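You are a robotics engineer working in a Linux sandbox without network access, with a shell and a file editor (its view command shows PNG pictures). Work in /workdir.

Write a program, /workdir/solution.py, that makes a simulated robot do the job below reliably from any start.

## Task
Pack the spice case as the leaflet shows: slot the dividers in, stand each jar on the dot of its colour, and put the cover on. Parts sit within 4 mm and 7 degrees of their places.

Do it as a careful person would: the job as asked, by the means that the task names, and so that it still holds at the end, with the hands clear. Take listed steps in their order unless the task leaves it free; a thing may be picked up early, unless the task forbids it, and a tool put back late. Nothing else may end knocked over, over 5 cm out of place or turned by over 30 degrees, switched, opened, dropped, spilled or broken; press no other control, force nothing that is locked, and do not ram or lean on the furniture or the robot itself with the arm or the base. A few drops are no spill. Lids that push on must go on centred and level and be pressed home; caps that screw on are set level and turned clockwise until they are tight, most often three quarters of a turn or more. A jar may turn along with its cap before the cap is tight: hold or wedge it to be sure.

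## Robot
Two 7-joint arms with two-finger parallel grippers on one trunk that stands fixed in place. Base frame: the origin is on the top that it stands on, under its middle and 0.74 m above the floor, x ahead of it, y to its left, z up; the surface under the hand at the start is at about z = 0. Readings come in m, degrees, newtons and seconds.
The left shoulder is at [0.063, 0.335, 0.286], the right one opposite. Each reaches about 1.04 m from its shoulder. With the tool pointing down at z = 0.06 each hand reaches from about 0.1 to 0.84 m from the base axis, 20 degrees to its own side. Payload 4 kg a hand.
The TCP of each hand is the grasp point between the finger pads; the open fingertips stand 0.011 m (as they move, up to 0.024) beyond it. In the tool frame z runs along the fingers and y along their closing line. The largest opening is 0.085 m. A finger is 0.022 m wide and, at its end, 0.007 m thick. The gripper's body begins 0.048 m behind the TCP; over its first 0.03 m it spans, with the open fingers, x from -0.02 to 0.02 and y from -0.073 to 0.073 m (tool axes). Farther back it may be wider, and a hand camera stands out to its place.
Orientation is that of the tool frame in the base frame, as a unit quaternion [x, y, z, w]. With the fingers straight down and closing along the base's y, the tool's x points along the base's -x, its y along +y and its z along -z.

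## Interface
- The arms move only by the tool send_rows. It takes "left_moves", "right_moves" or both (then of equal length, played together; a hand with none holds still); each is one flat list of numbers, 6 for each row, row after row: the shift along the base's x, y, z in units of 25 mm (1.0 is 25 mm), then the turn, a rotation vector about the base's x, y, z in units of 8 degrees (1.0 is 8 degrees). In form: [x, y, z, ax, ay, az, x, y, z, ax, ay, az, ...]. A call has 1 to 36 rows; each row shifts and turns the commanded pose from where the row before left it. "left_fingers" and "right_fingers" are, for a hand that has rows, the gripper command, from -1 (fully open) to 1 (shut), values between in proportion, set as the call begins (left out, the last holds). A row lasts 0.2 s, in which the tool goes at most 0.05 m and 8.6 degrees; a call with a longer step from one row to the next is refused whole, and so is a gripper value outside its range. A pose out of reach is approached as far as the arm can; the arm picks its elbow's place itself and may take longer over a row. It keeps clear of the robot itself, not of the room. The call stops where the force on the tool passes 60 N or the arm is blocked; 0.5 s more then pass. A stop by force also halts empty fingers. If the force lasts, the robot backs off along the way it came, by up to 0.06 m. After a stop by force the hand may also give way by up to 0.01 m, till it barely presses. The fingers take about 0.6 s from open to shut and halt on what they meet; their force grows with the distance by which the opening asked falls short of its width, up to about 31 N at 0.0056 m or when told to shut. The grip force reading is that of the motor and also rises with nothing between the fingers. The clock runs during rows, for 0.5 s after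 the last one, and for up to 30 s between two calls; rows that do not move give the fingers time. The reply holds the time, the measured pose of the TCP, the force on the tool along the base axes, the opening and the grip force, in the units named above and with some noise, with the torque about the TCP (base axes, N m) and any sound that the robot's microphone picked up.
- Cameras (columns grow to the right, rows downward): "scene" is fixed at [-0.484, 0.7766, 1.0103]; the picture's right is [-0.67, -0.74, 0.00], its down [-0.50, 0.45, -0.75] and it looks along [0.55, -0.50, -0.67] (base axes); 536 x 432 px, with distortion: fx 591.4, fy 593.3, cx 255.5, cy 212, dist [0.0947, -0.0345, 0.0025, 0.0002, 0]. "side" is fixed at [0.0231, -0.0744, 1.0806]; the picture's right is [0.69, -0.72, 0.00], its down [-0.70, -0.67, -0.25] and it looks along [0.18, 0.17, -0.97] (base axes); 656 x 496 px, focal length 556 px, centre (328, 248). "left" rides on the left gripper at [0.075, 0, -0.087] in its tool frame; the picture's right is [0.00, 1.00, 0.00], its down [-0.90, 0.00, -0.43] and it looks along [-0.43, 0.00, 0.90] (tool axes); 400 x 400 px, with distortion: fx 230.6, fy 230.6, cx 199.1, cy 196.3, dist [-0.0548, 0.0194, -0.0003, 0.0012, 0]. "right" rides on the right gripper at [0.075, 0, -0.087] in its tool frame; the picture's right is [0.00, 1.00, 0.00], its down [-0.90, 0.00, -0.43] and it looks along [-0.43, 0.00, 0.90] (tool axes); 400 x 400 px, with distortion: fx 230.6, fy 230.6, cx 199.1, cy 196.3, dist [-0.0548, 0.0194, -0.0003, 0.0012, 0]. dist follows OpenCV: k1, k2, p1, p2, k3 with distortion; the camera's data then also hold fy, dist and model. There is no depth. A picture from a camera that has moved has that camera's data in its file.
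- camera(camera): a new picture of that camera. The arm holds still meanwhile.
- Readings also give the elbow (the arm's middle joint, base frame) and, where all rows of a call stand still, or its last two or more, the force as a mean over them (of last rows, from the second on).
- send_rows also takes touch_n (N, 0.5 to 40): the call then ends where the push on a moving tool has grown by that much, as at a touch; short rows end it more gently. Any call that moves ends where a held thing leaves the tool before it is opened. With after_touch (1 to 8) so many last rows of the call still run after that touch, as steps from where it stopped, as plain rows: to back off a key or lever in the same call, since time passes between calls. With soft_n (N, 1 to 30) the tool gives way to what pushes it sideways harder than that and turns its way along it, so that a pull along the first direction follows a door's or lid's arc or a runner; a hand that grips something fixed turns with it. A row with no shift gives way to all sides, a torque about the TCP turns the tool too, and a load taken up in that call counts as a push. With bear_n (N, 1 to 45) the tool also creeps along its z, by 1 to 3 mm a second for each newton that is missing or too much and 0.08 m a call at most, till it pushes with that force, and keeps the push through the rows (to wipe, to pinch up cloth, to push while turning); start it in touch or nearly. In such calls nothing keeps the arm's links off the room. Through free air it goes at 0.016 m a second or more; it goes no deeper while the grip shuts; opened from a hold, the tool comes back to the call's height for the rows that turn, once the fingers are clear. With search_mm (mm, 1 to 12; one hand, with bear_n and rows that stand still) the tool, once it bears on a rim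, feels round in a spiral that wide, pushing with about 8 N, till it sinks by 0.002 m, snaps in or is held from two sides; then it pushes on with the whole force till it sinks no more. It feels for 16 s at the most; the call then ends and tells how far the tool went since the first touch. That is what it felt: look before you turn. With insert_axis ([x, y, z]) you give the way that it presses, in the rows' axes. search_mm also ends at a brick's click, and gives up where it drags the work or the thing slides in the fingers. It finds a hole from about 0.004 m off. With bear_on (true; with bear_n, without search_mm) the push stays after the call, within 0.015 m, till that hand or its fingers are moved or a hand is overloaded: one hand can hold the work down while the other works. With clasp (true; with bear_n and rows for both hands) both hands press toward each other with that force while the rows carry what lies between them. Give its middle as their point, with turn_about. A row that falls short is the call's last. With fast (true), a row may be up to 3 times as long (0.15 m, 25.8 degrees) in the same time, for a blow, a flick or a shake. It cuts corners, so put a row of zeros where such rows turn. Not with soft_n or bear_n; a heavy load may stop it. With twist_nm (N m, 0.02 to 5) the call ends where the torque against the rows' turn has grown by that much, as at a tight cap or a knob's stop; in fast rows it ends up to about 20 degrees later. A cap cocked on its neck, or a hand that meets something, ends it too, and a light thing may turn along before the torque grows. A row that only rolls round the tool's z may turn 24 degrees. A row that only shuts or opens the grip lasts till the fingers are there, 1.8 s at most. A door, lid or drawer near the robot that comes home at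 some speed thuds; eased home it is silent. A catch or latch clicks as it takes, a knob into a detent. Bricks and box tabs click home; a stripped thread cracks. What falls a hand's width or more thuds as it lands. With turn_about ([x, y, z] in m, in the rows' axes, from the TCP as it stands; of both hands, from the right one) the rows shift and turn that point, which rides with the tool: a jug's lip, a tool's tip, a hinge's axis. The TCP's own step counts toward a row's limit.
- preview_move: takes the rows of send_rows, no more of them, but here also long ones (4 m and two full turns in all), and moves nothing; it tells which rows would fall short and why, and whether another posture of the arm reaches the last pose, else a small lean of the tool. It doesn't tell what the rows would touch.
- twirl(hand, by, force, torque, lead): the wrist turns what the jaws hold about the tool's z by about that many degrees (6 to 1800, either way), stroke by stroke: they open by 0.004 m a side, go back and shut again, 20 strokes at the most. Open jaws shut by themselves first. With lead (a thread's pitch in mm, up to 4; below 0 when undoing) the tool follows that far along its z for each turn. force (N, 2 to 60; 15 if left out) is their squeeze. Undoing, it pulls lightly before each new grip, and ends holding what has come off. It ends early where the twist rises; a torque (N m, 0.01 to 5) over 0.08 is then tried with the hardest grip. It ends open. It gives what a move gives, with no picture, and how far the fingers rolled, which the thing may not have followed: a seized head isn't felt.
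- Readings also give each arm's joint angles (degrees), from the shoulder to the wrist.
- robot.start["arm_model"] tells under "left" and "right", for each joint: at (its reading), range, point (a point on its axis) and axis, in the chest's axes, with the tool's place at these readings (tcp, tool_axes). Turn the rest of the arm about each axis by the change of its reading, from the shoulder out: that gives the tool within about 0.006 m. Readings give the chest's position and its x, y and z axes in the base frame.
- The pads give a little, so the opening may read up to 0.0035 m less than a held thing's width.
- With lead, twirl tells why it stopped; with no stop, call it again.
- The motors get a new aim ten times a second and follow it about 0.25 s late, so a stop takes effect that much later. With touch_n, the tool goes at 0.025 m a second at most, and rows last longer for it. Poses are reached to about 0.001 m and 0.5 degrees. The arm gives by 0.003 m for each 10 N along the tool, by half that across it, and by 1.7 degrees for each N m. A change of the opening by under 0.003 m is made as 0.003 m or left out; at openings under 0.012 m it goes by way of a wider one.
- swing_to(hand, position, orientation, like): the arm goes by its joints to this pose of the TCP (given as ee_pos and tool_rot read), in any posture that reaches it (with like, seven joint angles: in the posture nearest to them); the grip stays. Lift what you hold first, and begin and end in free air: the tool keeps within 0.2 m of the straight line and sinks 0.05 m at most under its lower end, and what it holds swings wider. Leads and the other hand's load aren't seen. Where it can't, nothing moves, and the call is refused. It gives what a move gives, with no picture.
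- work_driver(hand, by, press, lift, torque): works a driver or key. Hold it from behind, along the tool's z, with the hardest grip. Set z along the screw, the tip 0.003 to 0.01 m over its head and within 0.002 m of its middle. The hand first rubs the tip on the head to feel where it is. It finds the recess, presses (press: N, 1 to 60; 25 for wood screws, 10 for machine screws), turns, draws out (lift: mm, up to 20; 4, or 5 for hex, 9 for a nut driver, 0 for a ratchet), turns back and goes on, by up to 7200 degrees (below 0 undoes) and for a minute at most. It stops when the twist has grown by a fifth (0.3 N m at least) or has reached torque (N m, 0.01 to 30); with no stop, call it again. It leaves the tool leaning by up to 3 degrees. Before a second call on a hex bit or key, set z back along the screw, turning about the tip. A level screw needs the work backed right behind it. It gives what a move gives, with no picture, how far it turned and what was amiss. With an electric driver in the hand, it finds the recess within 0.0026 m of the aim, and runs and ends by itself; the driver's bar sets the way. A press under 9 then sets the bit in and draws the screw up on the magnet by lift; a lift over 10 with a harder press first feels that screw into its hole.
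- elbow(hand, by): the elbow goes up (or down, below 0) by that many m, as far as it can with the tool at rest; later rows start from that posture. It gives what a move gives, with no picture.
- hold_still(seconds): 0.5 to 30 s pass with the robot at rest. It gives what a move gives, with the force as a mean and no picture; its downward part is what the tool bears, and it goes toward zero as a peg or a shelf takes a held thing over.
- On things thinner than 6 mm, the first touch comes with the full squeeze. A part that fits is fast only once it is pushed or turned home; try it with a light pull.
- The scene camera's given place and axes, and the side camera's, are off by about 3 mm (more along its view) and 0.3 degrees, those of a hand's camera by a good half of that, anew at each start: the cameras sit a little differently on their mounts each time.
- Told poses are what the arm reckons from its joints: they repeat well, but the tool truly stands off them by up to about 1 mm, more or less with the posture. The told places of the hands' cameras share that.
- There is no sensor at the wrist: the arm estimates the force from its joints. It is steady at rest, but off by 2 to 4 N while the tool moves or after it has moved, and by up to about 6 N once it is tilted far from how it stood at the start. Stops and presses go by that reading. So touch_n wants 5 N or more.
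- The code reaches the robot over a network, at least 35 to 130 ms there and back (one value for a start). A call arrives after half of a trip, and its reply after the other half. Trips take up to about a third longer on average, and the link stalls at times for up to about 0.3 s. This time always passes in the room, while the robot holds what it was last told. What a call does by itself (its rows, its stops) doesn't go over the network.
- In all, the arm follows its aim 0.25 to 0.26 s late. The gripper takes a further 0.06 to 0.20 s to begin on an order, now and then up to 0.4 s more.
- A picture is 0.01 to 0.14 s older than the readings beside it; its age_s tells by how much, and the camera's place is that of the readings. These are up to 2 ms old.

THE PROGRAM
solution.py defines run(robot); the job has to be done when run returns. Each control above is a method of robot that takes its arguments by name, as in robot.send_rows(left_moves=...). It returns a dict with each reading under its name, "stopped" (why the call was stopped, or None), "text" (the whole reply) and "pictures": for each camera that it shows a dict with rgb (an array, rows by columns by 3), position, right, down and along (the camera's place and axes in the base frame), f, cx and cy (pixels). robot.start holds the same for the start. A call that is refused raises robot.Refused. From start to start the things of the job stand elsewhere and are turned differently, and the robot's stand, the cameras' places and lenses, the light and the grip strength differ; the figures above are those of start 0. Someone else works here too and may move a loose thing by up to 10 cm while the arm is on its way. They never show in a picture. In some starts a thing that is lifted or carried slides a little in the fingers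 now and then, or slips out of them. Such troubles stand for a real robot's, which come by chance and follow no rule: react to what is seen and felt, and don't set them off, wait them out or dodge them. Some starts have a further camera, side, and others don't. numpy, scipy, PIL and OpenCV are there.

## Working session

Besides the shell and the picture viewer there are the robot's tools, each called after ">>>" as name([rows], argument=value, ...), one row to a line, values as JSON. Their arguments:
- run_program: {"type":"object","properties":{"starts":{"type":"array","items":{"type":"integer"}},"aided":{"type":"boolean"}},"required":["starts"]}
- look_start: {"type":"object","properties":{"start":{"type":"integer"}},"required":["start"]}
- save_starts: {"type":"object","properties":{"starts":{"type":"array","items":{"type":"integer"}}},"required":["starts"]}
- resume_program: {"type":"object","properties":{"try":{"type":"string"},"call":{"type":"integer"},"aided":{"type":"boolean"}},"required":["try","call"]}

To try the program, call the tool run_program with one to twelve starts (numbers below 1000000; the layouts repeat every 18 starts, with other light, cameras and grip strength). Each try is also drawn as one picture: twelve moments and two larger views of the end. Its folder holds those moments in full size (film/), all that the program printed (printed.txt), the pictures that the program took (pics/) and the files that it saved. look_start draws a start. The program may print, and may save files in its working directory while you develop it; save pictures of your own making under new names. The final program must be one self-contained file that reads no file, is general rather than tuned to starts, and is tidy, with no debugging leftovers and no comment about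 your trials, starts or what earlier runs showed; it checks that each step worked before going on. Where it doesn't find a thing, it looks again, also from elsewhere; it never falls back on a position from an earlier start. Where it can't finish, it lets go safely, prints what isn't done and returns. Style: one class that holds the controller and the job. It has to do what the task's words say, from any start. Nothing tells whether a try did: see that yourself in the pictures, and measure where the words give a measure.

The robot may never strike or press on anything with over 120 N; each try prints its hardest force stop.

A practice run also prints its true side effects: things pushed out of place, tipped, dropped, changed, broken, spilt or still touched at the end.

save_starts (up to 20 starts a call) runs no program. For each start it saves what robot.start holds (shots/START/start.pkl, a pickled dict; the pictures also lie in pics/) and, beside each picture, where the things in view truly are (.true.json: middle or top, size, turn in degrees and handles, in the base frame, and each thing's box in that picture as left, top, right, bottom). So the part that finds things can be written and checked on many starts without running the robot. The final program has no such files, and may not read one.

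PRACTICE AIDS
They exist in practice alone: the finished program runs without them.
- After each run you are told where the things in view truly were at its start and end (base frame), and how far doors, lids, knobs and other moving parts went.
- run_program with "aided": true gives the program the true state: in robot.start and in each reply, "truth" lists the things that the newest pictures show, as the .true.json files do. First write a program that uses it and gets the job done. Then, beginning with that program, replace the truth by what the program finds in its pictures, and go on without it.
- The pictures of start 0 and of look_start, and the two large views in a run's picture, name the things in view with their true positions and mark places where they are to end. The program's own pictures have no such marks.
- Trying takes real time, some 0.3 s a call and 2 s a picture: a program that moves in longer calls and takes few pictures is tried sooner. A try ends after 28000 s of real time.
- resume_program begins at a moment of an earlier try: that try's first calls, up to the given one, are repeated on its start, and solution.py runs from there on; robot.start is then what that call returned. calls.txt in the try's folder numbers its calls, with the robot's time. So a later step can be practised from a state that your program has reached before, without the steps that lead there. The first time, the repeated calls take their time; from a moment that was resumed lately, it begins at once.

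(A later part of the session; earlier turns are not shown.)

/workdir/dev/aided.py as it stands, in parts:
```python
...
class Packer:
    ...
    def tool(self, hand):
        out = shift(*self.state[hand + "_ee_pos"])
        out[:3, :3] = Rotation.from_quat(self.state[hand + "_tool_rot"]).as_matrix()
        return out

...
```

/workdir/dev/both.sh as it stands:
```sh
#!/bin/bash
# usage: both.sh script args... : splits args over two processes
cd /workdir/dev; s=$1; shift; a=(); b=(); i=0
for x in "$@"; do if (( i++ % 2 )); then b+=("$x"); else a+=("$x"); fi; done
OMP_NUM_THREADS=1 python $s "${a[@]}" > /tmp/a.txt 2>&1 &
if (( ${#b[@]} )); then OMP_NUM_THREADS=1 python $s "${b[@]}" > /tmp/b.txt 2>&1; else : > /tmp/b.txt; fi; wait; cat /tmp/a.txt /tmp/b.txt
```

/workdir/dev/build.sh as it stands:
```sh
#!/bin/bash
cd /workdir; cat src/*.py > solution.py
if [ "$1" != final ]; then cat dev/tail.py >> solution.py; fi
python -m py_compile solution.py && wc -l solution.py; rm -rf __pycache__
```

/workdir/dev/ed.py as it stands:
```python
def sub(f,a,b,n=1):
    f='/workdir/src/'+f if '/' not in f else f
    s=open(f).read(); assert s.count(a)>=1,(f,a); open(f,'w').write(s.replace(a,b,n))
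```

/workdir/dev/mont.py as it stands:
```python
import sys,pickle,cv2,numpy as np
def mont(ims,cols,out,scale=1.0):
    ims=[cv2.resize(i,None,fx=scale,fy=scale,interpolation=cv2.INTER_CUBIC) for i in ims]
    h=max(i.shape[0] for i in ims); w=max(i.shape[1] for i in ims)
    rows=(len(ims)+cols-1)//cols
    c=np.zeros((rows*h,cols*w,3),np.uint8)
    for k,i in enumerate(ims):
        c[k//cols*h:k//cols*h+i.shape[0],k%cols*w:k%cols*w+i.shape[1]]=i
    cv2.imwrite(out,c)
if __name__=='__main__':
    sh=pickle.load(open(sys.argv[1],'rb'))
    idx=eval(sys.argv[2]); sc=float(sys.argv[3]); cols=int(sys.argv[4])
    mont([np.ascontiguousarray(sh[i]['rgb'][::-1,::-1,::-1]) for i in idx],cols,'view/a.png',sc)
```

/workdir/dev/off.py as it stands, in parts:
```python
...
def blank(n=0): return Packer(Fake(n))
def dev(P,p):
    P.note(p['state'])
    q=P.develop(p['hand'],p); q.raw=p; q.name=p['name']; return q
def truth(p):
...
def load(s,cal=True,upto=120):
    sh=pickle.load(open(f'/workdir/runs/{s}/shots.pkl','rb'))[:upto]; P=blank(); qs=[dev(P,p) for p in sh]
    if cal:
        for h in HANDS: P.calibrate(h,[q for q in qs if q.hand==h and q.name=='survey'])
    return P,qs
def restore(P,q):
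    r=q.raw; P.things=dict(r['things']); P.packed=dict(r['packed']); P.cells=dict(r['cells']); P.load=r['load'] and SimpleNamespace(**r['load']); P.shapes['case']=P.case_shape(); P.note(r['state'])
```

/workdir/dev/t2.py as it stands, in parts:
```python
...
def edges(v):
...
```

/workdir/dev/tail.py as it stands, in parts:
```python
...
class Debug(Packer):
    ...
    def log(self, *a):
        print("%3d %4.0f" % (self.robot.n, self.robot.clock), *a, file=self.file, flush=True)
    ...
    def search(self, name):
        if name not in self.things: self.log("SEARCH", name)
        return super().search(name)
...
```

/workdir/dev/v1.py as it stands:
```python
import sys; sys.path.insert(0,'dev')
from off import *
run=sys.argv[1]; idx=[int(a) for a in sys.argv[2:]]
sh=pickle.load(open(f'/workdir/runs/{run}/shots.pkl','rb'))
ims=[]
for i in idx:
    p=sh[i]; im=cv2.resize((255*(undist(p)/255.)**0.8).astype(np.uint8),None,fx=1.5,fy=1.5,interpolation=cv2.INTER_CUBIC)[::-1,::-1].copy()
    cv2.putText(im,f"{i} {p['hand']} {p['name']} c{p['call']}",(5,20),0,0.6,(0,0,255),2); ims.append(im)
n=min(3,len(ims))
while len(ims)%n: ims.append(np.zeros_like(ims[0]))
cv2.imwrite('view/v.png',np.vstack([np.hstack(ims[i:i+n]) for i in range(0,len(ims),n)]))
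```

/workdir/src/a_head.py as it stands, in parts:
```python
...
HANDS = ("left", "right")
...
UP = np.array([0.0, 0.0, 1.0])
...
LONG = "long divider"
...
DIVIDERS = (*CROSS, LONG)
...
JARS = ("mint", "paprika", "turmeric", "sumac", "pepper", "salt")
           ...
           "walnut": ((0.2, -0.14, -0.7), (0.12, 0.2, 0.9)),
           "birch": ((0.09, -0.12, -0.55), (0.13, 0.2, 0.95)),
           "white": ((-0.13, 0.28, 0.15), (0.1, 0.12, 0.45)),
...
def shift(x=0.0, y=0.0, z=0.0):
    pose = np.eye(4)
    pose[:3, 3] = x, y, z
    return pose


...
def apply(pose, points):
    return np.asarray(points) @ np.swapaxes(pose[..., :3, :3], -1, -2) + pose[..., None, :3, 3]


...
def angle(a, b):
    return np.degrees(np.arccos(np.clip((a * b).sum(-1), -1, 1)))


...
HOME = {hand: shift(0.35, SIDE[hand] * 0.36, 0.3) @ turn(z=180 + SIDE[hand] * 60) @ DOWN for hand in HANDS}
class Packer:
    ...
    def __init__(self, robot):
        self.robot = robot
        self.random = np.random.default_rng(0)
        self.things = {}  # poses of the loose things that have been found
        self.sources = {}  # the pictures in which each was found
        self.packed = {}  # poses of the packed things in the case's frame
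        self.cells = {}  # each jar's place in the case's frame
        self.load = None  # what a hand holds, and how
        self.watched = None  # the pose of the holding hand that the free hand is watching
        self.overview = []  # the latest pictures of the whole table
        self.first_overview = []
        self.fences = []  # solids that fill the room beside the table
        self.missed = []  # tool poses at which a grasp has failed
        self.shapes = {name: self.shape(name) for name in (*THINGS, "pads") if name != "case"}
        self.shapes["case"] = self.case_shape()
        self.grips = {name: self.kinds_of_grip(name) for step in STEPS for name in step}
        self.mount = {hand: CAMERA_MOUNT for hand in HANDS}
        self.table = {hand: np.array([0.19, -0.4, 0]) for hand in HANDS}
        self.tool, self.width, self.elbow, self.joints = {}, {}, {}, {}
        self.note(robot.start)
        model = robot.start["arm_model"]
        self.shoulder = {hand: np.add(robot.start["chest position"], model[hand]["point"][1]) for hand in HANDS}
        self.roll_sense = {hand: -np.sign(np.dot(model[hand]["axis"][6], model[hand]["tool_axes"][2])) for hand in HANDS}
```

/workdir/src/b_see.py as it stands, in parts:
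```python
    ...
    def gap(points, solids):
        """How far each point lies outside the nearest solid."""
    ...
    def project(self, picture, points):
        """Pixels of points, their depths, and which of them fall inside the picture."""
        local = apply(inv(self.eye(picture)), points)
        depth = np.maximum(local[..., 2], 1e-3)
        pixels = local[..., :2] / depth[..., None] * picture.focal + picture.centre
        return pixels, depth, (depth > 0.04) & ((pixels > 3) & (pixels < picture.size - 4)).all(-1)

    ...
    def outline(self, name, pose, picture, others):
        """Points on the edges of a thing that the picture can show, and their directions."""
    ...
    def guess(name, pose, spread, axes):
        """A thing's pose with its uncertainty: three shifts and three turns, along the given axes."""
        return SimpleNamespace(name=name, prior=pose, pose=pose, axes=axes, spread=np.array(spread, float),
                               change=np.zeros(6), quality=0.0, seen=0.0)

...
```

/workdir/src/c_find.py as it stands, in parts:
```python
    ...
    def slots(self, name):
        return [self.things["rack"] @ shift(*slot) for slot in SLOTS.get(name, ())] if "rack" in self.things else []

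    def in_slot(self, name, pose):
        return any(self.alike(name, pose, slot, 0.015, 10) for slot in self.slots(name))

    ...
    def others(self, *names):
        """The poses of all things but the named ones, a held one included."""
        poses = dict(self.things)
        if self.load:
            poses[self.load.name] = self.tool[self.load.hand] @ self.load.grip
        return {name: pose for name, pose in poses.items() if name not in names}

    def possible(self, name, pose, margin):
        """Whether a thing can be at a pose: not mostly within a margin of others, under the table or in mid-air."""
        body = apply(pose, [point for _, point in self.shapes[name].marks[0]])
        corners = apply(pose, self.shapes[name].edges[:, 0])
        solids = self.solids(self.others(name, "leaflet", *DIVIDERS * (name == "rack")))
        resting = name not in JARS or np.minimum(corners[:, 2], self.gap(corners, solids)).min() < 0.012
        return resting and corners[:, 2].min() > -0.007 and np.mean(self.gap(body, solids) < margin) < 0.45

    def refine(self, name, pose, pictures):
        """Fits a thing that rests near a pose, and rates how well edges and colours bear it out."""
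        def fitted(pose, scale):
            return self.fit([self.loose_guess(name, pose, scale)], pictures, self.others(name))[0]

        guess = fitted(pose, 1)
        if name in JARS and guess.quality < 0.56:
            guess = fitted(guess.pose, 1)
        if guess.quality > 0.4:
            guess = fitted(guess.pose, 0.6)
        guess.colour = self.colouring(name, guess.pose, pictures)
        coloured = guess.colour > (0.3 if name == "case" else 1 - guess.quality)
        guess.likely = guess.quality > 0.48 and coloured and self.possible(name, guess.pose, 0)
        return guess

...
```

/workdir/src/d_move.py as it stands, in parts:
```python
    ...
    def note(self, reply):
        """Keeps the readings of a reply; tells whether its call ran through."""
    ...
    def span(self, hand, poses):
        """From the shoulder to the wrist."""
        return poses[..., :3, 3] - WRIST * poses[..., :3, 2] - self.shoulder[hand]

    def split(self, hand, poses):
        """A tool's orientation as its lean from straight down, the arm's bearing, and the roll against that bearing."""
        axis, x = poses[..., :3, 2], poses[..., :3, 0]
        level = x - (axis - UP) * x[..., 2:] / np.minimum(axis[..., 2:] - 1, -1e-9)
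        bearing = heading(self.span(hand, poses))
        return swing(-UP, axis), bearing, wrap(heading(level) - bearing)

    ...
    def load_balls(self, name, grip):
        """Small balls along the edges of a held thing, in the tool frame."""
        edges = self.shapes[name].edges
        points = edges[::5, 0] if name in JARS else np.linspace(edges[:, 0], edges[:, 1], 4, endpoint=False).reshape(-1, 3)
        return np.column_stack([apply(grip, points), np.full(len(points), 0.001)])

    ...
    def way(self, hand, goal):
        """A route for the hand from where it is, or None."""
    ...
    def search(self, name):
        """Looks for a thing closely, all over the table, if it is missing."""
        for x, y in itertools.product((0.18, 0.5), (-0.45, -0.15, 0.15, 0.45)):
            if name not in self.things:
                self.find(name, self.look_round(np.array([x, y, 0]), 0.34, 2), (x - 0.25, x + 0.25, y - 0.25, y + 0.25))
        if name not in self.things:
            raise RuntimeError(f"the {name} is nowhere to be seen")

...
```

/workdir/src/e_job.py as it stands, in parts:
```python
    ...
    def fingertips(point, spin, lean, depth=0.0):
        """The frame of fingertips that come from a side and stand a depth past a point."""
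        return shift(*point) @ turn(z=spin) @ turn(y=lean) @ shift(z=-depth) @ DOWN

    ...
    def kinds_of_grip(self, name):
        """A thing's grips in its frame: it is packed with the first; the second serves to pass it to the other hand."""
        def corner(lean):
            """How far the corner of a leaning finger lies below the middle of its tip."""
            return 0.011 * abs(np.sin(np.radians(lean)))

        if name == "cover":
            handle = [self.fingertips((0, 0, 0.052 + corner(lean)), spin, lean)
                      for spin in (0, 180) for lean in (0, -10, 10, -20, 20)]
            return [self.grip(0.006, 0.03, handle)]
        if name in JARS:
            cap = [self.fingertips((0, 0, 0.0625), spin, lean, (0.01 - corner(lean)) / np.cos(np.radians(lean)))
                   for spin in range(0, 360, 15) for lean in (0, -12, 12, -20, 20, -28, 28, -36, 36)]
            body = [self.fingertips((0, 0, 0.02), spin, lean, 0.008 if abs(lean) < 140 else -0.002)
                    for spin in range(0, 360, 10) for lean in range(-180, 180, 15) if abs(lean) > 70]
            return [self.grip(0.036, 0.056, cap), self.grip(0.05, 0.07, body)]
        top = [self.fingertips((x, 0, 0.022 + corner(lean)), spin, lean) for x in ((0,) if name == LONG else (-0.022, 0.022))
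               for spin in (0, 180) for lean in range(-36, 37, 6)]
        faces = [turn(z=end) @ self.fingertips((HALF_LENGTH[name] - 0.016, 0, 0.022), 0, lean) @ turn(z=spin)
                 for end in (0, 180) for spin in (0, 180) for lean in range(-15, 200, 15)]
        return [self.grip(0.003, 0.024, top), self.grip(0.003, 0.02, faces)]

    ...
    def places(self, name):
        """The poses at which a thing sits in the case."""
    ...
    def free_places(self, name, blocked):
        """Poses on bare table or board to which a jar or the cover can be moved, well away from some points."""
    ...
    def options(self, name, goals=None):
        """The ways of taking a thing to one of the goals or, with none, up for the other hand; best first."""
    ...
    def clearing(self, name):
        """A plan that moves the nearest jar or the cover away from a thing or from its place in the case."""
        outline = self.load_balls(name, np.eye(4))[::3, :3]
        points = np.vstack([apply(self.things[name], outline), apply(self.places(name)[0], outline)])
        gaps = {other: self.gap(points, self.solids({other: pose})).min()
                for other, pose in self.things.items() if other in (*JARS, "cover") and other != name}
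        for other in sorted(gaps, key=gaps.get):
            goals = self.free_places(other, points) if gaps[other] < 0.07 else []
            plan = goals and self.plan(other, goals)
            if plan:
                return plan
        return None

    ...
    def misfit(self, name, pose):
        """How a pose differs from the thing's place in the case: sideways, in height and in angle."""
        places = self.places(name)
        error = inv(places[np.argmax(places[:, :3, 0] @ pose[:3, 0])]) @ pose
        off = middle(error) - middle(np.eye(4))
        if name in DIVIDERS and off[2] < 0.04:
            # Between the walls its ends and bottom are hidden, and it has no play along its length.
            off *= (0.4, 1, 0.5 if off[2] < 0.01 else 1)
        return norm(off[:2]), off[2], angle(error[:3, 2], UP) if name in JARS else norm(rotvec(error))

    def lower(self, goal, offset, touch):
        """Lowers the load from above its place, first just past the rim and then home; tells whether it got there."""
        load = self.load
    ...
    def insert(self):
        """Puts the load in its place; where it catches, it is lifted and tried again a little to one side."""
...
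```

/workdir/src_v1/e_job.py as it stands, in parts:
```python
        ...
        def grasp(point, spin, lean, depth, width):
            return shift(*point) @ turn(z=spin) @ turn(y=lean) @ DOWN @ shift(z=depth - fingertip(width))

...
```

```bash
cd /workdir; grep -v -E "refine|fit |misfit" runs/019_start125/log.txt | grep -v "touch [67]$" | cut -c1-190 | sed -n 18,90p; grep -B12 -A3 "lower 0 7 FAILED" runs/019_start135/log.txt | cut -c1-170
```

```text
 27   62   find turmeric (0.187 -0.135 0.038 t17 y91) err [-0.2 -0.1 -1.7] tilt 17 yaw +0.0
 27   62   find sumac (0.357 -0.159 0.044 t0 y87) err [ 0.2 -0.6 -0.3] tilt 0 yaw +0.0
 27   62   find pepper (0.286 -0.182 0.043 t2 y-101) err [-0.2  0.3 -1.5] tilt 0 yaw +0.0
 27   62   find salt (0.346 -0.420 0.044 t1 y151) err [ 1.  -0.8  0.3] tilt 0 yaw +0.0
 27   62 dots True {'mint': (np.float64(-1.0), np.float64(-0.5)), 'paprika': (np.float64(0.0), np.float64(-0.5)), 'turmeric': (np.float64(1.0), np.float64(-0.5)), 'sumac': (np.float64(-1.0),
 27   62 SEARCH long divider
 33  101   find long divider (0.302 -0.530 0.072 t131 y17) err [  -4.6 -842.    40.5] tilt 0 yaw -75.3
 33  101 NO PLAN long divider 2
 34  101 PLAN long divider right cost 1.30 lean 16/16 roll 18/18 w 0.003 goal False 3.7s
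 49  131   take False width 0.0851 [25.4, 3.8, 43.4, 122.6, 15.8, 49.1, 7.9]
 49  131 REVIEW long divider [ 0.31 -0.53  0.06]
 51  137   swing right [30.7, -2.5, 35.8, 110.0, 1.5, 72.1, -55.3] [-1.2, -1.2, 5.0, 109.1, 0.1, 72.1, -54.0]
 72  172   swing right [36.8, -2.9, 41.2, 110.0, 2.1, 72.1, -56.5] [-4.4, -1.1, 1.6, 109.0, 0.2, 72.1, -54.1]
 81  183   find mint (0.154 -0.334 0.040 t23 y176) err [ 0.5 -0.4 -0.8] tilt 23 yaw +0.0
 81  183   find long divider False
 81  183   find long divider False
 81  183   truth long divider [0.307, 0.312, 0.031] 0 -88.0
 81  183 SEARCH long divider
 87  221   find long divider False
 93  236   find long divider False
100  250   find long divider (0.307 0.313 0.030 t0 y-88) err [ 0.   0.6 -1. ] tilt 0 yaw -0.5
101  250 PLAN long divider left cost 2.20 lean 12/12 roll -68/-35 w 0.003 goal [ 0.31 -0.01  0.  ] 0.4s
113  266   take True width 0.0029 [9.7, 26.7, -12.1, 139.8, 43.7, 24.4, 25.6]
118  284   watch True slope 55 off 20 [56.8, 13.3, -67.3, 134.4, 55.7, 72.4, 36.3]
129  294   lower 0 7 OK
137  312 PLAN second cross divider left cost 2.03 lean 12/12 roll -44/-122 w 0.003 goal [0.31 0.02 0.  ] 0.3s
148  325   take True width 0.0029 [29.7, 27.6, -19.5, 140.7, 39.0, 27.9, 3.4]
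152  335   watch True slope 55 off 5 [-8.4, 5.8, -4.7, 136.5, -54.2, 56.3, -47.3]
163  344   lower 0 7 OK
170  352 PLAN first cross divider left cost 6.34 lean 36/36 roll 135/81 w 0.003 goal [ 0.3  -0.04  0.  ] 0.5s
183  374   take True width 0.0029 [60.1, 39.0, 24.1, 144.0, 27.0, 26.7, -156.1]
187  383   watch True slope 55 off 19 [-10.6, 18.5, -10.4, 125.3, -45.4, 59.6, -42.7]
198  393   lower 0 7 OK
206  416   swing left [49.9, -3.8, 53.7, 110.1, 3.2, 72.3, -57.5] [-3.9, -1.0, 2.0, 109.0, 0.2, 72.1, -54.3]
207  416 PLAN paprika right cost 0.71 lean 0/0 roll -54/-55 w 0.036 goal [ 0.33 -0.01  0.  ] 9.8s
217  430   take True width 0.0355 [1.2, 26.7, -8.1, 122.6, 5.8, 30.9, -58.4]
221  437   watch True slope 55 off 4 [-4.1, 7.8, 0.7, 131.9, -52.9, 58.7, -48.6]
229  446   lower 0 7 OK
236  453 PLAN turmeric right cost 0.84 lean 9/12 roll -9/-16 w 0.036 goal [0.34 0.05 0.  ] 6.3s
247  474   take True width 0.0355 [42.7, 24.0, -32.1, 138.0, 39.4, 32.4, -47.6]
251  482   watch True slope 55 off -25 [-5.4, -6.2, 6.9, 142.5, -53.8, 55.7, -56.3]
259  491   lower 0 7 OK
265  499 NO PLAN mint 24
266  499 PLAN sumac right cost 0.72 lean 1/0 roll -31/-30 w 0.036 goal [ 0.42 -0.12  0.  ] 12.5s
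275  521   take True width 0.0355 [14.4, 28.0, -20.2, 122.3, 16.8, 33.0, -46.6]
276  523 SETDOWN sumac
285  535 REVIEW None [ 0.42 -0.12  0.03]
307  572   swing right [28.9, -2.4, 33.8, 109.8, 1.4, 72.0, -55.5] [-6.5, -1.1, -0.3, 109.1, 0.0, 71.9, -53.7]
316  582   find mint (0.153 -0.334 0.041 t22 y178) err [ 0.4  0.  -0.5] tilt 23 yaw +0.0
316  582 NO PLAN mint 24
317  582 PLAN sumac right cost 0.85 lean 0/0 roll -29/-30 w 0.036 goal [ 0.42 -0.12  0.  ] 20.8s
328  627   take True width 0.0355 [18.2, 34.8, -15.3, 109.2, 13.7, 38.1, -41.7]
329  629 SETDOWN sumac
338  641 REVIEW None [ 0.42 -0.12  0.03]
360  678   swing right [32.8, -2.4, 37.6, 109.8, 1.5, 72.2, -55.8] [-1.4, -1.1, 4.6, 109.0, 0.2, 72.2, -54.0]
369  688   find mint (0.153 -0.334 0.040 t22 y179) err [ 0.1 -0.1 -0.8] tilt 23 yaw +0.0
369  688 NO PLAN mint 24
370  688 PLAN sumac right cost 0.85 lean 0/0 roll -30/-30 w 0.036 goal [ 0.42 -0.12  0.  ] 22.8s
382  735   take True width 0.0355 [20.9, 34.2, -11.3, 109.5, 9.9, 37.4, -37.8]
383  737 SETDOWN sumac
392  748 REVIEW None [ 0.42 -0.12  0.03]
414  786   swing right [34.9, -2.7, 39.5, 110.2, 2.1, 71.8, -55.9] [7.4, -1.5, 13.1, 109.3, 0.6, 72.0, -54.4]
423  796 NO PLAN mint 24
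424  796 PLAN sumac right cost 0.85 lean 0/0 roll -30/-30 w 0.036 goal [ 0.42 -0.12  0.  ] 15.8s
436  828   take True width 0.0355 [25.5, 33.6, -5.1, 109.7, 4.5, 36.9, -33.5]
437  830 SETDOWN sumac
446  842 REVIEW None [ 0.42 -0.12  0.03]
457  860   swing left [27.7, -1.8, 33.5, 109.4, 0.9, 72.6, -54.7] [-11.7, -0.8, -5.7, 108.8, 0.1, 72.1, -54.2]
469  882   swing right [35.6, -2.8, 40.5, 109.9, 1.7, 72.1, -55.5] [10.7, -1.5, 16.6, 109.4, 0.3, 72.1, -54.1]
478  892   find mint (0.153 -0.334 0.041 t22 y179) err [ 0.3  0.1 -0.2] tilt 23 yaw +0.0
478  892 NO PLAN mint 24
479  892 PLAN sumac right cost 0.85 lean 0/0 roll -30/-30 w 0.036 goal [ 0.42 -0.12  0.  ] 20.1s
491  938   take True width 0.0355 [26.1, 33.5, -3.6, 109.9, 2.0, 36.7, -30.8]
306  524     refine sumac [83] q 0.71 c 0.69 n 142 (0.308 0.121 0.199 t55 y70) err [ 0.2 -0.9 -0.2] tilt 54 yaw +0.0
306  524     refine sumac [83, 82] q 0.66 c 0.74 n 347 (0.308 0.121 0.198 t54 y70) err [ 0.2 -1.  -0.5] tilt 54 yaw +0.0
308  526     refine sumac [84] q 0.68 c 0.53 n 167 (0.308 0.121 0.198 t54 y70) err [ 0.5  0.1 -0.5] tilt 54 yaw +0.0
308  526     refine sumac [84, 83, 82] q 0.67 c 0.76 n 515 (0.308 0.121 0.198 t54 y70) err [ 0.3  0.  -0.5] tilt 54 yaw +0.0
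316  536   take True width 0.0355 [-12.7, 15.0, -6.7, 127.2, -47.0, 63.0, -0.7]
320  546   handover True
323  551   watch True slope 55 off 18 [-6.6, 14.3, 16.8, 119.6, -44.7, 73.9, -42.7]
325  551     fit sumac [85, 86] q 0.64 n 250 d [-0.6  0.  -0.1 -0.1  0.2 -0. ] (0.400 -0.086 0.117 t0 y147) err [ 0.6 -0.9  0.1] tilt 0 yaw +0.0
325  551     fit case [85, 86] q 0.62 n 482 d [ 0.4 -0.2  0.3  0.  -0.  -0. ] (0.337 -0.086 0.025 t0 y27) err [-0.1  0.2  0.3] tilt 0 yaw -0.4
331  560     fit sumac [87, 88] q 0.70 n 148 d [ 1.   0.  -1.9 -0.2 -0.5 -0. ] (0.401 -0.087 0.041 t1 y26) err [ 0.4 -0.5  2.2] tilt 0 yaw +0.0
331  560     fit case [87, 88] q 0.64 n 360 d [-0.1  1.9 -0.4  0.   0.   0.1] (0.336 -0.084 0.025 t0 y27) err [-1.   1.8 -0.4] tilt 0 yaw -0.3
331  560   misfit sumac side 3.0 high 2.5 turn 0.5
331  560   lower 0 7 FAILED
335  564     fit sumac [89, 90] q 0.65 n 249 d [-0.8 -0.   1.6  0.2  0.5  0. ] (0.400 -0.085 0.115 t1 y168) err [ 0.9 -0.6  0.2] tilt 0 yaw +0.0
335  564     fit case [89, 90] q 0.62 n 483 d [ 0.2 -2.   0.1  0.  -0.   0. ] (0.337 -0.086 0.025 t0 y27) err [0.1 0.1 0.1] tilt 0 yaw -0.3
341  573     fit sumac [91, 92] q 0.68 n 173 d [ 0.   0.   0.1  0.  -0.2  0. ] (0.401 -0.086 0.040 t0 y122) err [ 0.1 -0.8  0.6] tilt 0 yaw +0.0
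```

```bash
cd /workdir; sed -n 1,62p runs/019_start125/log.txt | grep -E "rack|long|cross" | cut -c1-150 | head -30; python dev/v1.py 019_start125 0 1 2 3 4 5 6 7 8
```

```text
 27   62     refine rack [0, 1, 2] q 0.25 c 0.57 n 974 (0.430 -0.293 0.012 t0 y89) err [  87.7 -605.7   -1.5] tilt 0 yaw -3.0
 27   62     refine rack [0, 1, 2] q 0.64 c 0.59 n 757 (0.342 0.314 0.011 t0 y-88) err [-0.4  0.8 -1.9] tilt 0 yaw -0.4
 27   62     refine rack [0, 1, 2] q 0.58 c 0.54 n 467 (0.385 0.315 0.011 t0 y92) err [42.6  1.9 -2. ] tilt 0 yaw -0.5
 27   62     refine rack [0, 1, 2] q 0.30 c 0.48 n 1121 (0.356 -0.291 0.011 t0 y89) err [  14.2 -604.3   -1.5] tilt 0 yaw -3.2
 27   62     refine rack [0, 1, 2] q 0.28 c 0.51 n 1070 (0.314 -0.208 0.013 t0 y179) err [ -27.9 -521.1    0.1] tilt 0 yaw +86.6
 27   62     refine rack [0, 1, 2] q 0.28 c 0.48 n 691 (0.341 0.209 0.012 t0 y2) err [  -1.1 -104.    -1.2] tilt 0 yaw +89.8
 27   62     refine rack [0, 1, 2] q 0.24 c 0.53 n 621 (0.387 0.199 0.013 t0 y5) err [  45.3 -113.8   -0.4] tilt 0 yaw -87.3
 27   62     refine rack [0, 1, 2] q 0.17 c 0.49 n 941 (0.425 -0.328 0.012 t0 y85) err [  83.2 -641.3   -1.2] tilt 0 yaw -6.9
 27   62     refine rack [0, 1, 2] q 0.22 c 0.54 n 586 (0.480 0.080 0.013 t0 y-91) err [ 138.  -232.8   -0.5] tilt 0 yaw -3.0
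 27   62     refine rack [0, 1, 2] q 0.21 c 0.50 n 891 (0.312 -0.374 0.012 t0 y5) err [ -30.  -687.2   -1.1] tilt 0 yaw -87.4
 27   62     refine rack [0, 1, 2] q 0.26 c 0.53 n 924 (0.311 -0.355 0.014 t0 y-1) err [ -31.4 -667.6    0.6] tilt 0 yaw +86.7
 27   62     refine rack [0, 1, 2] q 0.20 c 0.53 n 587 (0.496 0.101 0.013 t0 y-80) err [ 154.4 -212.2   -0.3] tilt 0 yaw +7.7
 27   62     refine rack [0, 1, 2] q 0.25 c 0.32 n 633 (0.367 0.167 0.012 t0 y87) err [  25.  -146.3   -1.3] tilt 0 yaw -5.0
 27   62     refine rack [0, 1, 2] q 0.17 c 0.47 n 994 (0.430 -0.292 0.013 t0 y119) err [  87.9 -604.9   -0.4] tilt 0 yaw +26.7
 27   62     refine rack [0, 1, 2] q 0.21 c 0.50 n 547 (0.517 0.118 0.013 t0 y-77) err [ 174.6 -195.    -0.4] tilt 0 yaw +11.2
 27   62     refine rack [0, 1, 2] q 0.16 c 0.51 n 1004 (0.434 -0.254 0.012 t0 y132) err [  91.8 -567.5   -1.5] tilt 0 yaw +39.7
 27   62   find rack (0.342 0.314 0.011 t0 y-88) err [-0.4  0.8 -1.9] tilt 0 yaw -0.4
 27   62     refine long divider [0, 1, 2] q 0.70 c 0.28 n 247 (0.306 0.312 0.030 t0 y-88) err [-0.6  0.4 -1.4] tilt 0 yaw -0.4
 27   62     refine long divider [0, 1, 2] q 0.64 c 0.40 n 217 (0.250 0.002 0.027 t179 y86) err [ -57.2 -309.9   -3.7] tilt 0 yaw -6.3
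 27   62     refine long divider [0, 1, 2] q 0.39 c 0.15 n 473 (0.441 -0.240 0.033 t20 y89) err [ 134.2 -551.9    1.9] tilt 0 yaw -3.2
 27   62     refine long divider [0, 1, 2] q 0.34 c 0.72 n 280 (0.250 -0.005 0.051 t137 y70) err [ -56.6 -316.8   19.5] tilt 0 yaw -22.2
 27   62     refine long divider [0, 1, 2] q 0.35 c 0.24 n 231 (0.342 -0.012 0.046 t91 y-94) err [  35.  -324.4   15.3] tilt 0 yaw -6.4
 27   62     refine long divider [0, 1, 2] q 0.52 c 0.20 n 300 (0.273 -0.013 0.010 t104 y85) err [ -34.3 -324.8  -20.9] tilt 0 yaw -7.3
 27   62     refine long divider [0, 1, 2] q 0.33 c 0.30 n 222 (0.342 -0.016 0.027 t82 y-95) err [  34.6 -327.9   -4.2] tilt 0 yaw -6.6
 27   62     refine long divider [0, 1, 2] q 0.46 c 0.15 n 355 (0.272 -0.006 0.045 t97 y85) err [ -34.7 -317.7   14.2] tilt 0 yaw -6.6
 27   62     refine long divider [0, 1, 2] q 0.46 c 0.45 n 319 (0.497 -0.082 0.024 t29 y-88) err [ 189.7 -393.8   -7.2] tilt 0 yaw -0.3
 27   62     refine long divider [0, 1, 2] q 0.39 c 0.23 n 458 (0.286 0.011 0.067 t87 y-92) err [ -21.1 -301.2   35.6] tilt 0 yaw -4.4
 27   62     refine long divider [0, 1, 2] q 0.44 c 0.49 n 210 (0.250 0.019 0.029 t4 y-94) err [ -56.5 -293.1   -2.1] tilt 0 yaw -5.8
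 27   62     refine long divider [0, 1, 2] q 0.55 c 0.38 n 274 (0.218 0.303 0.026 t39 y92) err [-88.7  -8.9  -5.4] tilt 0 yaw -0.4
 27   62     refine long divider [0, 1, 2] q 0.42 c 0.21 n 205 (0.146 -0.532 0.021 t39 y0) err [-161.  -843.9  -10.3] tilt 0 yaw +88.2
```

View /workdir/view/v.png

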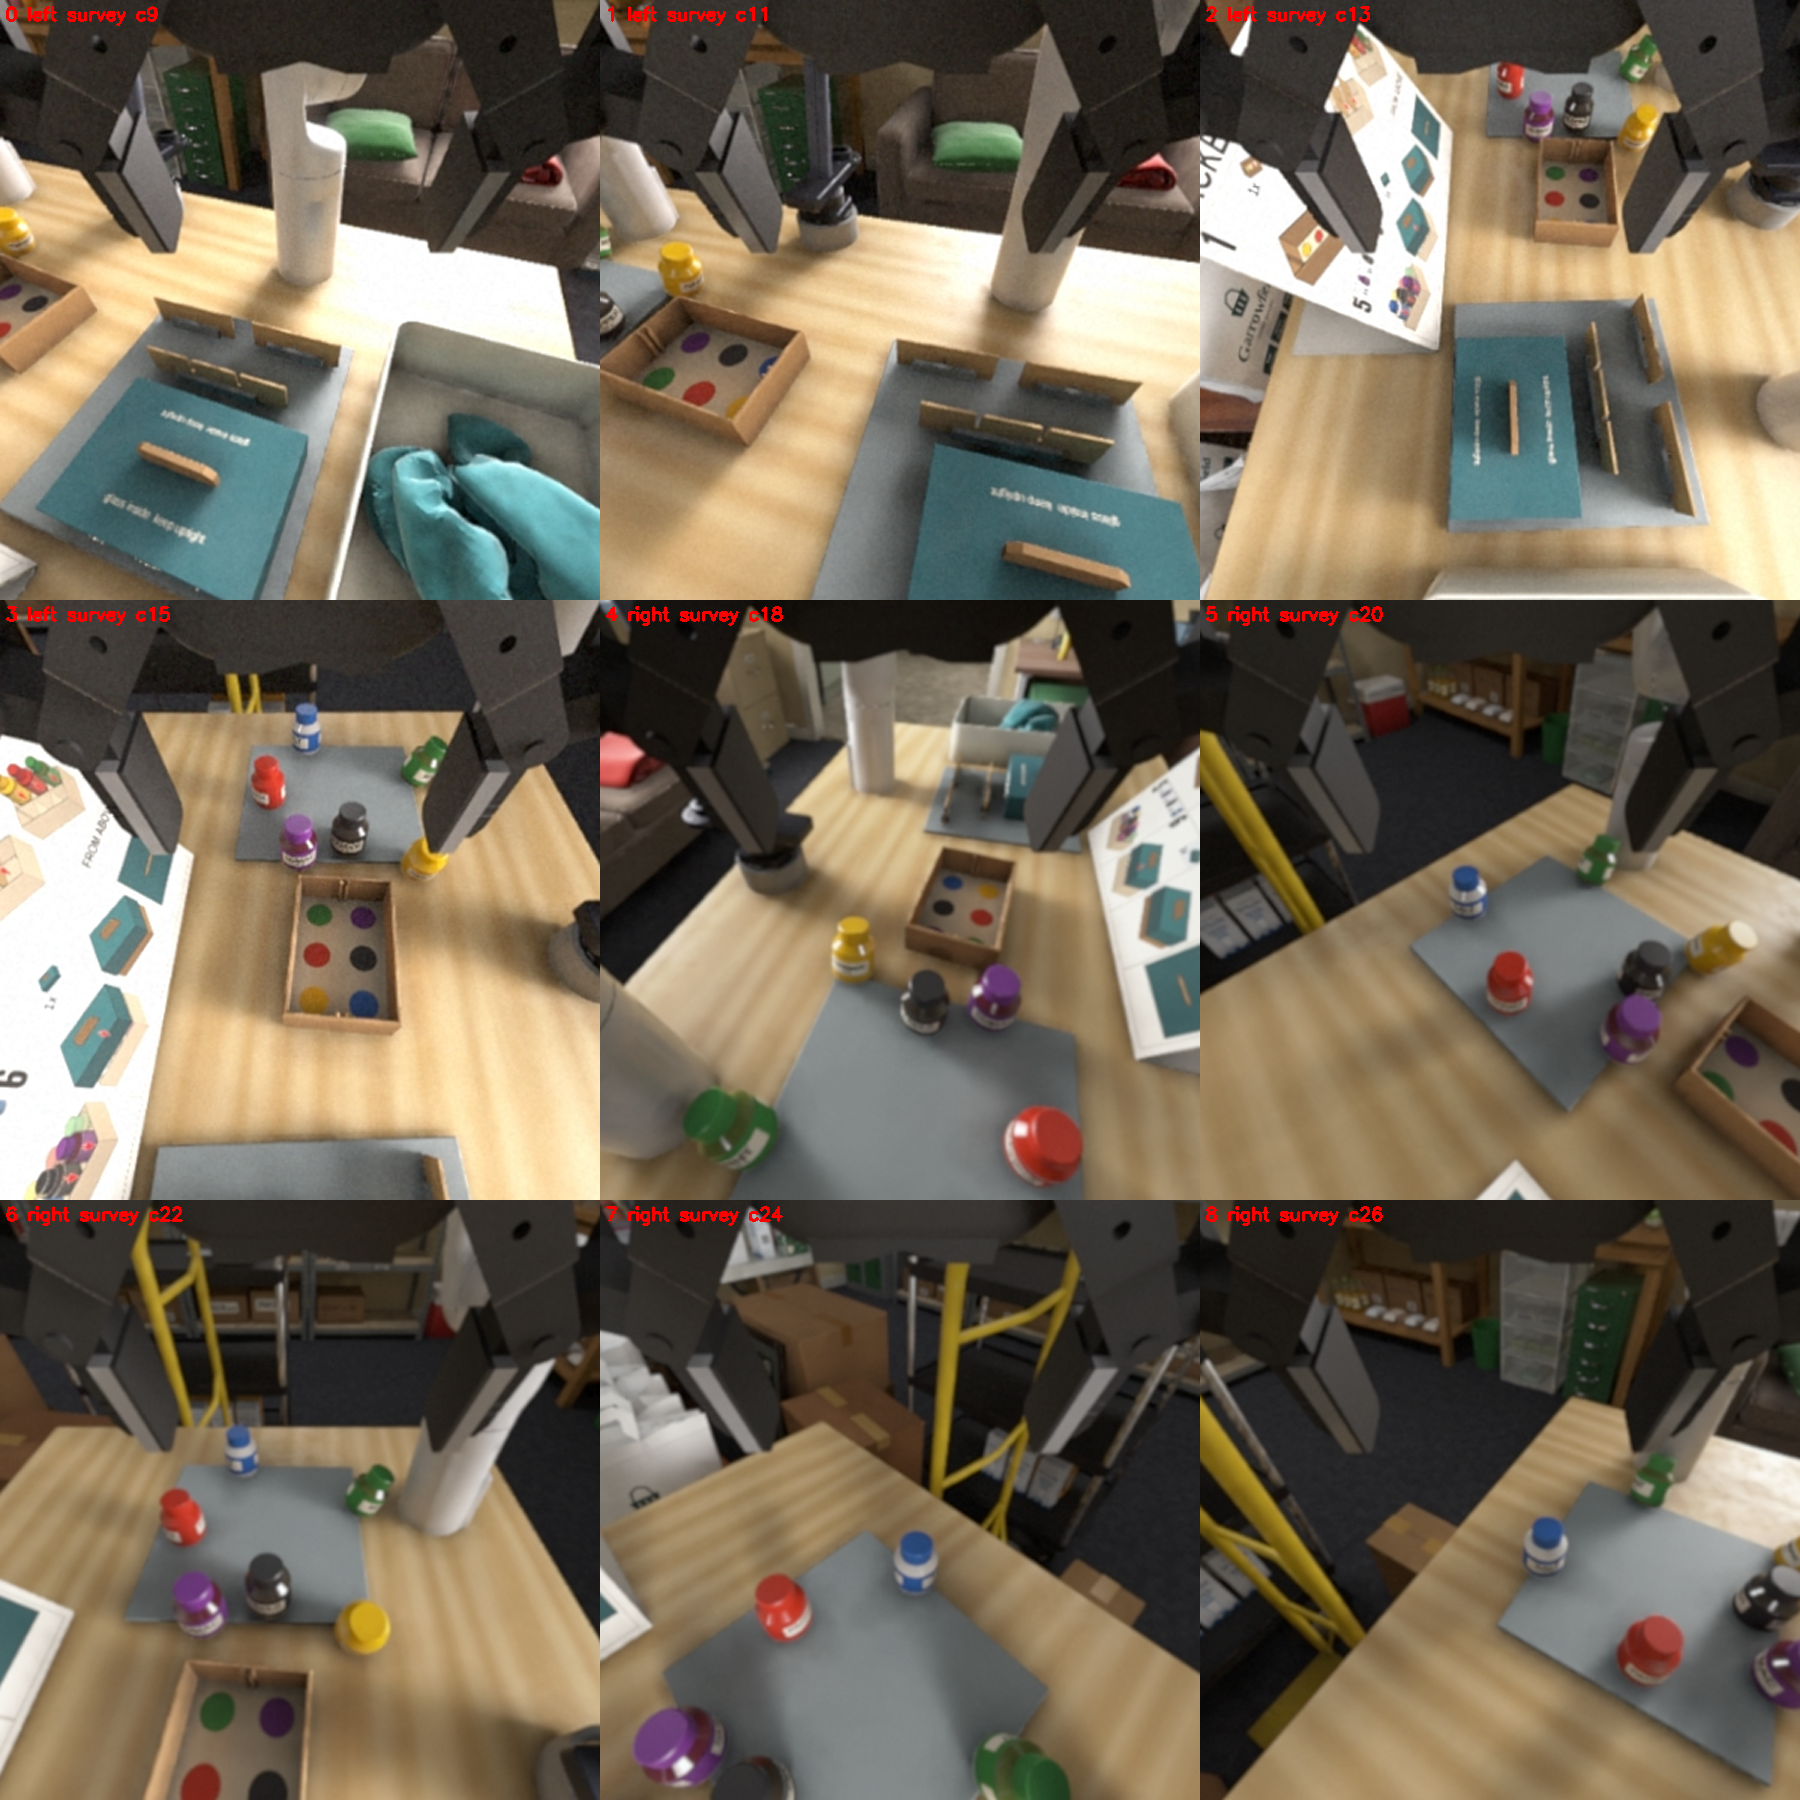

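```bash
cd /workdir; python - <<'E'
import re,glob,numpy as np
good=[];bad=[]
for f in sorted(glob.glob('runs/01[0-9]*/log.txt')):
    rack=None
    for l in open(f):
        m=re.search(r'find rack \((\S+) (\S+) .* y(\S+)\)',l)
        if m: rack=(float(m[1]),float(m[2]),np.radians(float(m[3])))
        m=re.search(r'^\s*(\d+)\s+\d+\s+refine (long divider|\w+ cross divider) \[(.*?)\] q (\S+) c (\S+) n (\d+) \((\S+) (\S+) (\S+) t(\S+) y\S+\) err \[(.*?)\]',l)
        if m and rack and m[3].count(',')==2 and float(m[10])<8 and abs(float(m[9])-0.031)<0.004:
            d=np.array([float(m[7])-rack[0],float(m[8])-rack[1]]); c,s=np.cos(rack[2]),np.sin(rack[2]); u=(c*d[0]+s*d[1],-s*d[0]+c*d[1])
            if min(np.hypot(u[0]-a,u[1]-b) for a,b in ((0,-.035),(-.068,-.105),(.068,-.105)))<0.015:
                e=np.linalg.norm(np.fromstring(m[11],sep=' ')); (good if e<5 else bad).append((float(m[4]),float(m[5]),int(m[6]),int(m[1]),f[5:17]))
print(len(good),len(bad))
print('low sum good',sorted(good,key=lambda g:g[0]+g[1])[:12])
print('low q good',sorted(good,key=lambda g:g[0])[:10])
print('high bad',sorted(bad,key=lambda g:-g[0])[:14])
E
```

```text
527 143
low sum good [(0.0, 0.87, 0, 123, '011_start60/'), (0.62, 0.34, 112, 114, '017_start95/'), (0.64, 0.33, 61, 114, '017_start95/'), (0.64, 0.33, 129, 114, '017_start95/'), (0.7, 0.28, 247, 27, '019_start125'), (0.64, 0.35, 66, 114, '017_start95/'), (0.71, 0.28, 232, 81, '019_start125'), (0.71, 0.28, 232, 81, '019_start125'), (0.78, 0.27, 412, 29, '017_start95/'), (0.77, 0.33, 271, 27, '017_start95/'), (0.8, 0.31, 333, 105, '019_start125'), (0.7, 0.43, 192, 136, '017_start101')]
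low q good [(0.0, 0.87, 0, 123, '011_start60/'), (0.59, 0.69, 288, 24, '016_start86/'), (0.59, 0.56, 117, 111, '017_start101'), (0.6, 0.68, 207, 147, '016_start86/'), (0.6, 0.7, 205, 221, '016_start86/'), (0.61, 0.71, 325, 24, '012_start86/'), (0.61, 0.67, 188, 330, '016_start86/'), (0.61, 0.67, 201, 414, '016_start86/'), (0.61, 0.83, 209, 73, '016_start87/'), (0.61, 0.77, 284, 72, '016_start89/')]
high bad [(0.7, 0.52, 915, 73, '017_start97/'), (0.65, 0.54, 697, 71, '017_start97/'), (0.62, 0.6, 578, 68, '017_start97/'), (0.56, 0.67, 415, 170, '017_start97/'), (0.42, 0.0, 236, 24, '014_start60/'), (0.42, 0.0, 238, 24, '015_start60/'), (0.41, 0.0, 116, 270, '012_start83/'), (0.4, 0.0, 416, 74, '017_start98/'), (0.39, 0.13, 421, 69, '011_start60/'), (0.39, 0.01, 374, 312, '016_start80/'), (0.39, 0.64, 325, 398, '016_start80/'), (0.39, 0.01, 328, 72, '016_start89/'), (0.39, 0.0, 287, 267, '017_start86/'), (0.39, 0.0, 290, 267, '017_start86/')]
```

```bash
cd /workdir; cat > dev/t34.py <<'E'
import sys; sys.path.insert(0,'dev')
from off import *
for run in sys.argv[1:]:
    P,qs=load(run,upto=9); qs=[q for q in qs if q.name=='survey']
    T={}
    for q in qs: T.update(truth(q.raw)[0])
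    out=[]
    for q in qs[:3]:
        pts=apply(T[LONG],[(x,0,0.034) for x in np.linspace(-0.07,0.07,15)])
        px,_,ok=P.project(q,pts); px=px[ok].round().astype(int)
        out.append(np.median(q.colour[px[:,1],px[:,0]].astype(float)-P.table[q.hand],0))
    print(run,*out,flush=True)
E
timeout 500 dev/both.sh t34.py $(ls runs | grep -E "^01[789]")
```

```text
017_start101 [ 0.01 -0.12 -0.45] [ 0.01 -0.13 -0.59] [ 0.   -0.03 -0.47]
017_start86 [ 0.07 -0.1  -0.26] [ 0.07 -0.16 -0.68] [ 0.03 -0.01 -0.36]
017_start97 [ 0.07 -0.11 -0.14] [ 0.08 -0.13 -0.31] [ 0.02 -0.01 -0.31]
018_start113 [ 0.   -0.12 -0.67] [-0.01 -0.11 -0.88] [ 0.   -0.01 -0.6 ]
018_start116 [ 0.07 -0.09 -0.1 ] [ 0.07 -0.1  -0.45] [ 0.04 -0.03 -0.33]
018_start120 [ 0.   -0.15 -0.68] [ 0.01 -0.12 -0.89] [ 0.02 -0.11 -0.73]
019_start123 [ 0.11 -0.11 -0.25] [ 0.14 -0.19 -0.63] [ 0.06 -0.03 -0.48]
019_start129 [ 0.08 -0.11 -0.18] [ 0.08 -0.11 -0.47] [ 0.04 -0.02 -0.43]
019_start135 [ 0.08 -0.08 -0.5 ] [ 0.08 -0.09 -0.68] [ 0.04 -0.01 -0.48]
017_start80 [ 0.07 -0.08 -0.11] [ 0.07 -0.09 -0.4 ] [ 0.04 -0.04 -0.39]
017_start95 [-0.03 -0.09 -0.78] [-0.03 -0.1  -1.  ] [-0.    0.01 -0.59]
017_start98 [ 0.04 -0.1  -0.47] [ 0.03 -0.09 -0.75] [ 0.01  0.01 -0.46]
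018_start115 [ 0.07 -0.09 -0.1 ] [ 0.08 -0.13 -0.46] [ 0.05 -0.05 -0.41]
018_start119 [ 0.05 -0.13 -0.43] [ 0.05 -0.12 -0.48] [ 0.03 -0.05 -0.45]
018_start122 [ 0.08 -0.1  -0.11] [ 0.08 -0.12 -0.41] [ 0.04 -0.01 -0.42]
019_start125 [-0.01 -0.06 -0.94] [-0.02 -0.08 -1.32] [-0.01 -0.01 -0.87]
019_start131 [ 0.05 -0.07 -0.63] [ 0.04 -0.06 -0.82] [ 0.04 -0.05 -0.68]
019_start137 [ 0.02 -0.11 -0.45] [ 0.02 -0.11 -0.54] [ 0.01 -0.01 -0.41]
```

```bash
cd /workdir; python - <<'E'
import sys; sys.path.insert(0,'dev')
from ed import sub
sub('a_head.py','"birch": ((0.09, -0.12, -0.55), (0.13, 0.2, 0.95))','"birch": ((0.05, -0.1, -0.7), (0.14, 0.2, 1.2))')
sub('c_find.py','''        coloured = guess.colour > (0.3 if name == "case" else 1 - guess.quality)
''','''        coloured = guess.colour > (0.3 if name == "case" else 0.1 if self.in_slot(name, pose) else 1 - guess.quality)
''')
sub('c_find.py','''        corners = apply(pose, self.shapes[name].edges[:, 0])
        solids = self.solids(self.others(name, "leaflet", *DIVIDERS * (name == "rack")))
        resting = name not in JARS or np.minimum(corners[:, 2], self.gap(corners, solids)).min() < 0.012
        return resting and corners[:, 2].min() > -0.007 and np.mean(self.gap(body, solids) < margin) < 0.45
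''','''        outline = self.load_balls(name, pose)[:, :3]
        solids = self.solids(self.others(name, "leaflet", *DIVIDERS * (name == "rack")))
        resting = np.minimum(outline[:, 2], self.gap(outline, solids)).min() < 0.018
        return resting and outline[:, 2].min() > -0.007 and np.mean(self.gap(body, solids) < margin) < 0.45
''')
sub('d_move.py','''        for x, y in itertools.product((0.18, 0.5), (-0.45, -0.15, 0.15, 0.45)):
''','''        spots = [slot[:2, 3] for slot in self.slots(name)[:1]] + list(itertools.product((0.18, 0.5), (-0.45, -0.15, 0.15, 0.45)))
        for x, y in spots:
''')
sub('e_job.py','''            cap = [self.fingertips((0, 0, 0.0625), spin, lean, (0.01 - corner(lean)) / np.cos(np.radians(lean)))
                   for spin in range(0, 360, 15) for lean in (0, -12, 12, -20, 20, -28, 28, -36, 36)]
''','''            cap = [self.fingertips((0, 0, 0.0525 + 0.007 * np.cos(np.radians(lean)) + corner(lean)), spin, lean, 0.007)
                   for spin in range(0, 360, 15) for lean in (0, -12, 12, -20, 20, -28, 28, -36, 36, -48, 48, -60, 60)]
''')
sub('e_job.py','''        """A plan that moves the nearest jar or the cover away from a thing or from its place in the case."""
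''','''        """A plan that moves a jar or the cover to a free spot: one close to a thing or its place, or the thing itself."""
''')
sub('e_job.py','''        gaps = {other: self.gap(points, self.solids({other: pose})).min()
                for other, pose in self.things.items() if other in (*JARS, "cover") and other != name}
        for other in sorted(gaps, key=gaps.get):
            goals = self.free_places(other, points) if gaps[other] < 0.07 else []
            plan = goals and self.plan(other, goals)
            if plan:
                return plan
''','''        gaps = {other: 0.02 if other == name else self.gap(points, self.solids({other: pose})).min()
                for other, pose in self.things.items() if other in (*JARS, "cover")}
        for other in sorted(gaps, key=lambda other: (self.cleared[other, name], gaps[other])):
            goals = self.free_places(other, points) if gaps[other] < 0.07 and self.cleared[other, name] < 3 else []
            plan = goals and self.plan(other, goals)
            if plan:
                self.cleared[other, name] += 1
                return plan
''')
sub('a_head.py','''        self.missed = []''','''        self.cleared = Counter()  # how often one thing has been moved for the sake of another
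        self.missed = []''')
sub('e_job.py','''            off *= (0.4, 1, 0.5 if off[2] < 0.01 else 1)
''','''            off *= (0.4, 1, 0.5 if off[2] < 0.01 else 1)
        elif name in JARS and off[2] < 0.01:
            # In its cell a jar's bottom is hidden, and it can only stand on the floor.
            off *= (1, 1, 0.6)
''')
E
cat > dev/t35.py <<'E'
import sys; sys.path.insert(0,'dev')
from off import *
sh=pickle.load(open('/workdir/runs/019_start125/shots.pkl','rb')); P=blank(17)
i=[k for k,p in enumerate(sh) if p['call']>266][0]
q=dev(P,sh[i]); restore(P,q); P.note(sh[i-1]['state'])
for h in HANDS: P.tool[h]=HOME[h].copy(); P.elbow[h]=P.shoulder[h]+(0,0,0.42); P.joints[h]=[0,0,0,109,0,72,-54]
t=time.time(); O=P.options('mint',P.places('mint')); print(len(O),time.time()-t)
for o in O[:12]:
    pick=P.things['mint']@o.grasp
    print(o.hand,'%.2f'%o.cost,[np.round(x) for x in P.split(o.hand,pick)],'rel',angle(o.grasp[:3,2],-UP).round(),'span %.3f'%norm(P.span(o.hand,pick)), P.way(o.hand,pick@shift(z=-0.09)) is not None)
O=P.options('mint'); print(len(O))
for o in O[:6]:
    pick=P.things['mint']@o.grasp
    print(o.hand,'%.2f'%o.cost,[np.round(x) for x in P.split(o.hand,pick)],'rel',angle(o.grasp[:3,2],-UP).round(),'span %.3f'%norm(P.span(o.hand,pick)), P.way(o.hand,pick@shift(z=-0.09)) is not None)
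E
OMP_NUM_THREADS=1 timeout 300 python dev/t35.py
```

```text
26 0.2012794017791748
right 6.81 [array([-6., 37.,  0.]), np.float64(6.0), np.float64(177.0)] rel 60.0 span 0.281 True
right 6.84 [array([-19.,  34.,   0.]), np.float64(21.0), np.float64(173.0)] rel 60.0 span 0.283 True
right 7.19 [array([ 8., 36., -0.]), np.float64(-9.0), np.float64(180.0)] rel 60.0 span 0.279 True
right 7.34 [array([-32.,  29.,   0.]), np.float64(36.0), np.float64(171.0)] rel 60.0 span 0.286 True
right 8.13 [array([22., 32., -0.]), np.float64(-24.0), np.float64(-177.0)] rel 60.0 span 0.278 True
left 8.32 [array([-16.,  23.,   0.]), np.float64(-71.0), np.float64(86.0)] rel 48.0 span 0.619 True
right 8.76 [array([ 8., 36., -0.]), np.float64(-9.0), np.float64(-0.0)] rel 60.0 span 0.279 True
right 8.78 [array([-6., 37.,  0.]), np.float64(6.0), np.float64(-3.0)] rel 60.0 span 0.281 True
left 8.87 [array([-5., 25.,  0.]), np.float64(-71.0), np.float64(75.0)] rel 48.0 span 0.682 False
left 9.01 [array([-27.,  18.,   0.]), np.float64(-71.0), np.float64(100.0)] rel 48.0 span 0.557 True
right 9.06 [array([34., 25., -0.]), np.float64(-39.0), np.float64(-174.0)] rel 60.0 span 0.277 True
right 9.18 [array([22., 32., -0.]), np.float64(-24.0), np.float64(3.0)] rel 60.0 span 0.278 True
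7
right 12.20 [array([-6., 52.,  0.]), np.float64(5.0), np.float64(178.0)] rel 75.0 span 0.359 True
right 12.29 [array([16., 50., -0.]), np.float64(-13.0), np.float64(-179.0)] rel 75.0 span 0.357 True
right 12.39 [array([ 5., 51., -0.]), np.float64(-4.0), np.float64(179.0)] rel 75.0 span 0.358 True
right 12.42 [array([-17.,  50.,   0.]), np.float64(14.0), np.float64(176.0)] rel 75.0 span 0.360 True
left 15.61 [array([-17.,  50.,   0.]), np.float64(-60.0), np.float64(-111.0)] rel 75.0 span 0.684 True
right 17.02 [array([ 5., 51., -0.]), np.float64(-4.0), np.float64(-1.0)] rel 75.0 span 0.358 True
```

```bash
cd /workdir; dev/build.sh
```

```text
1779 solution.py
```

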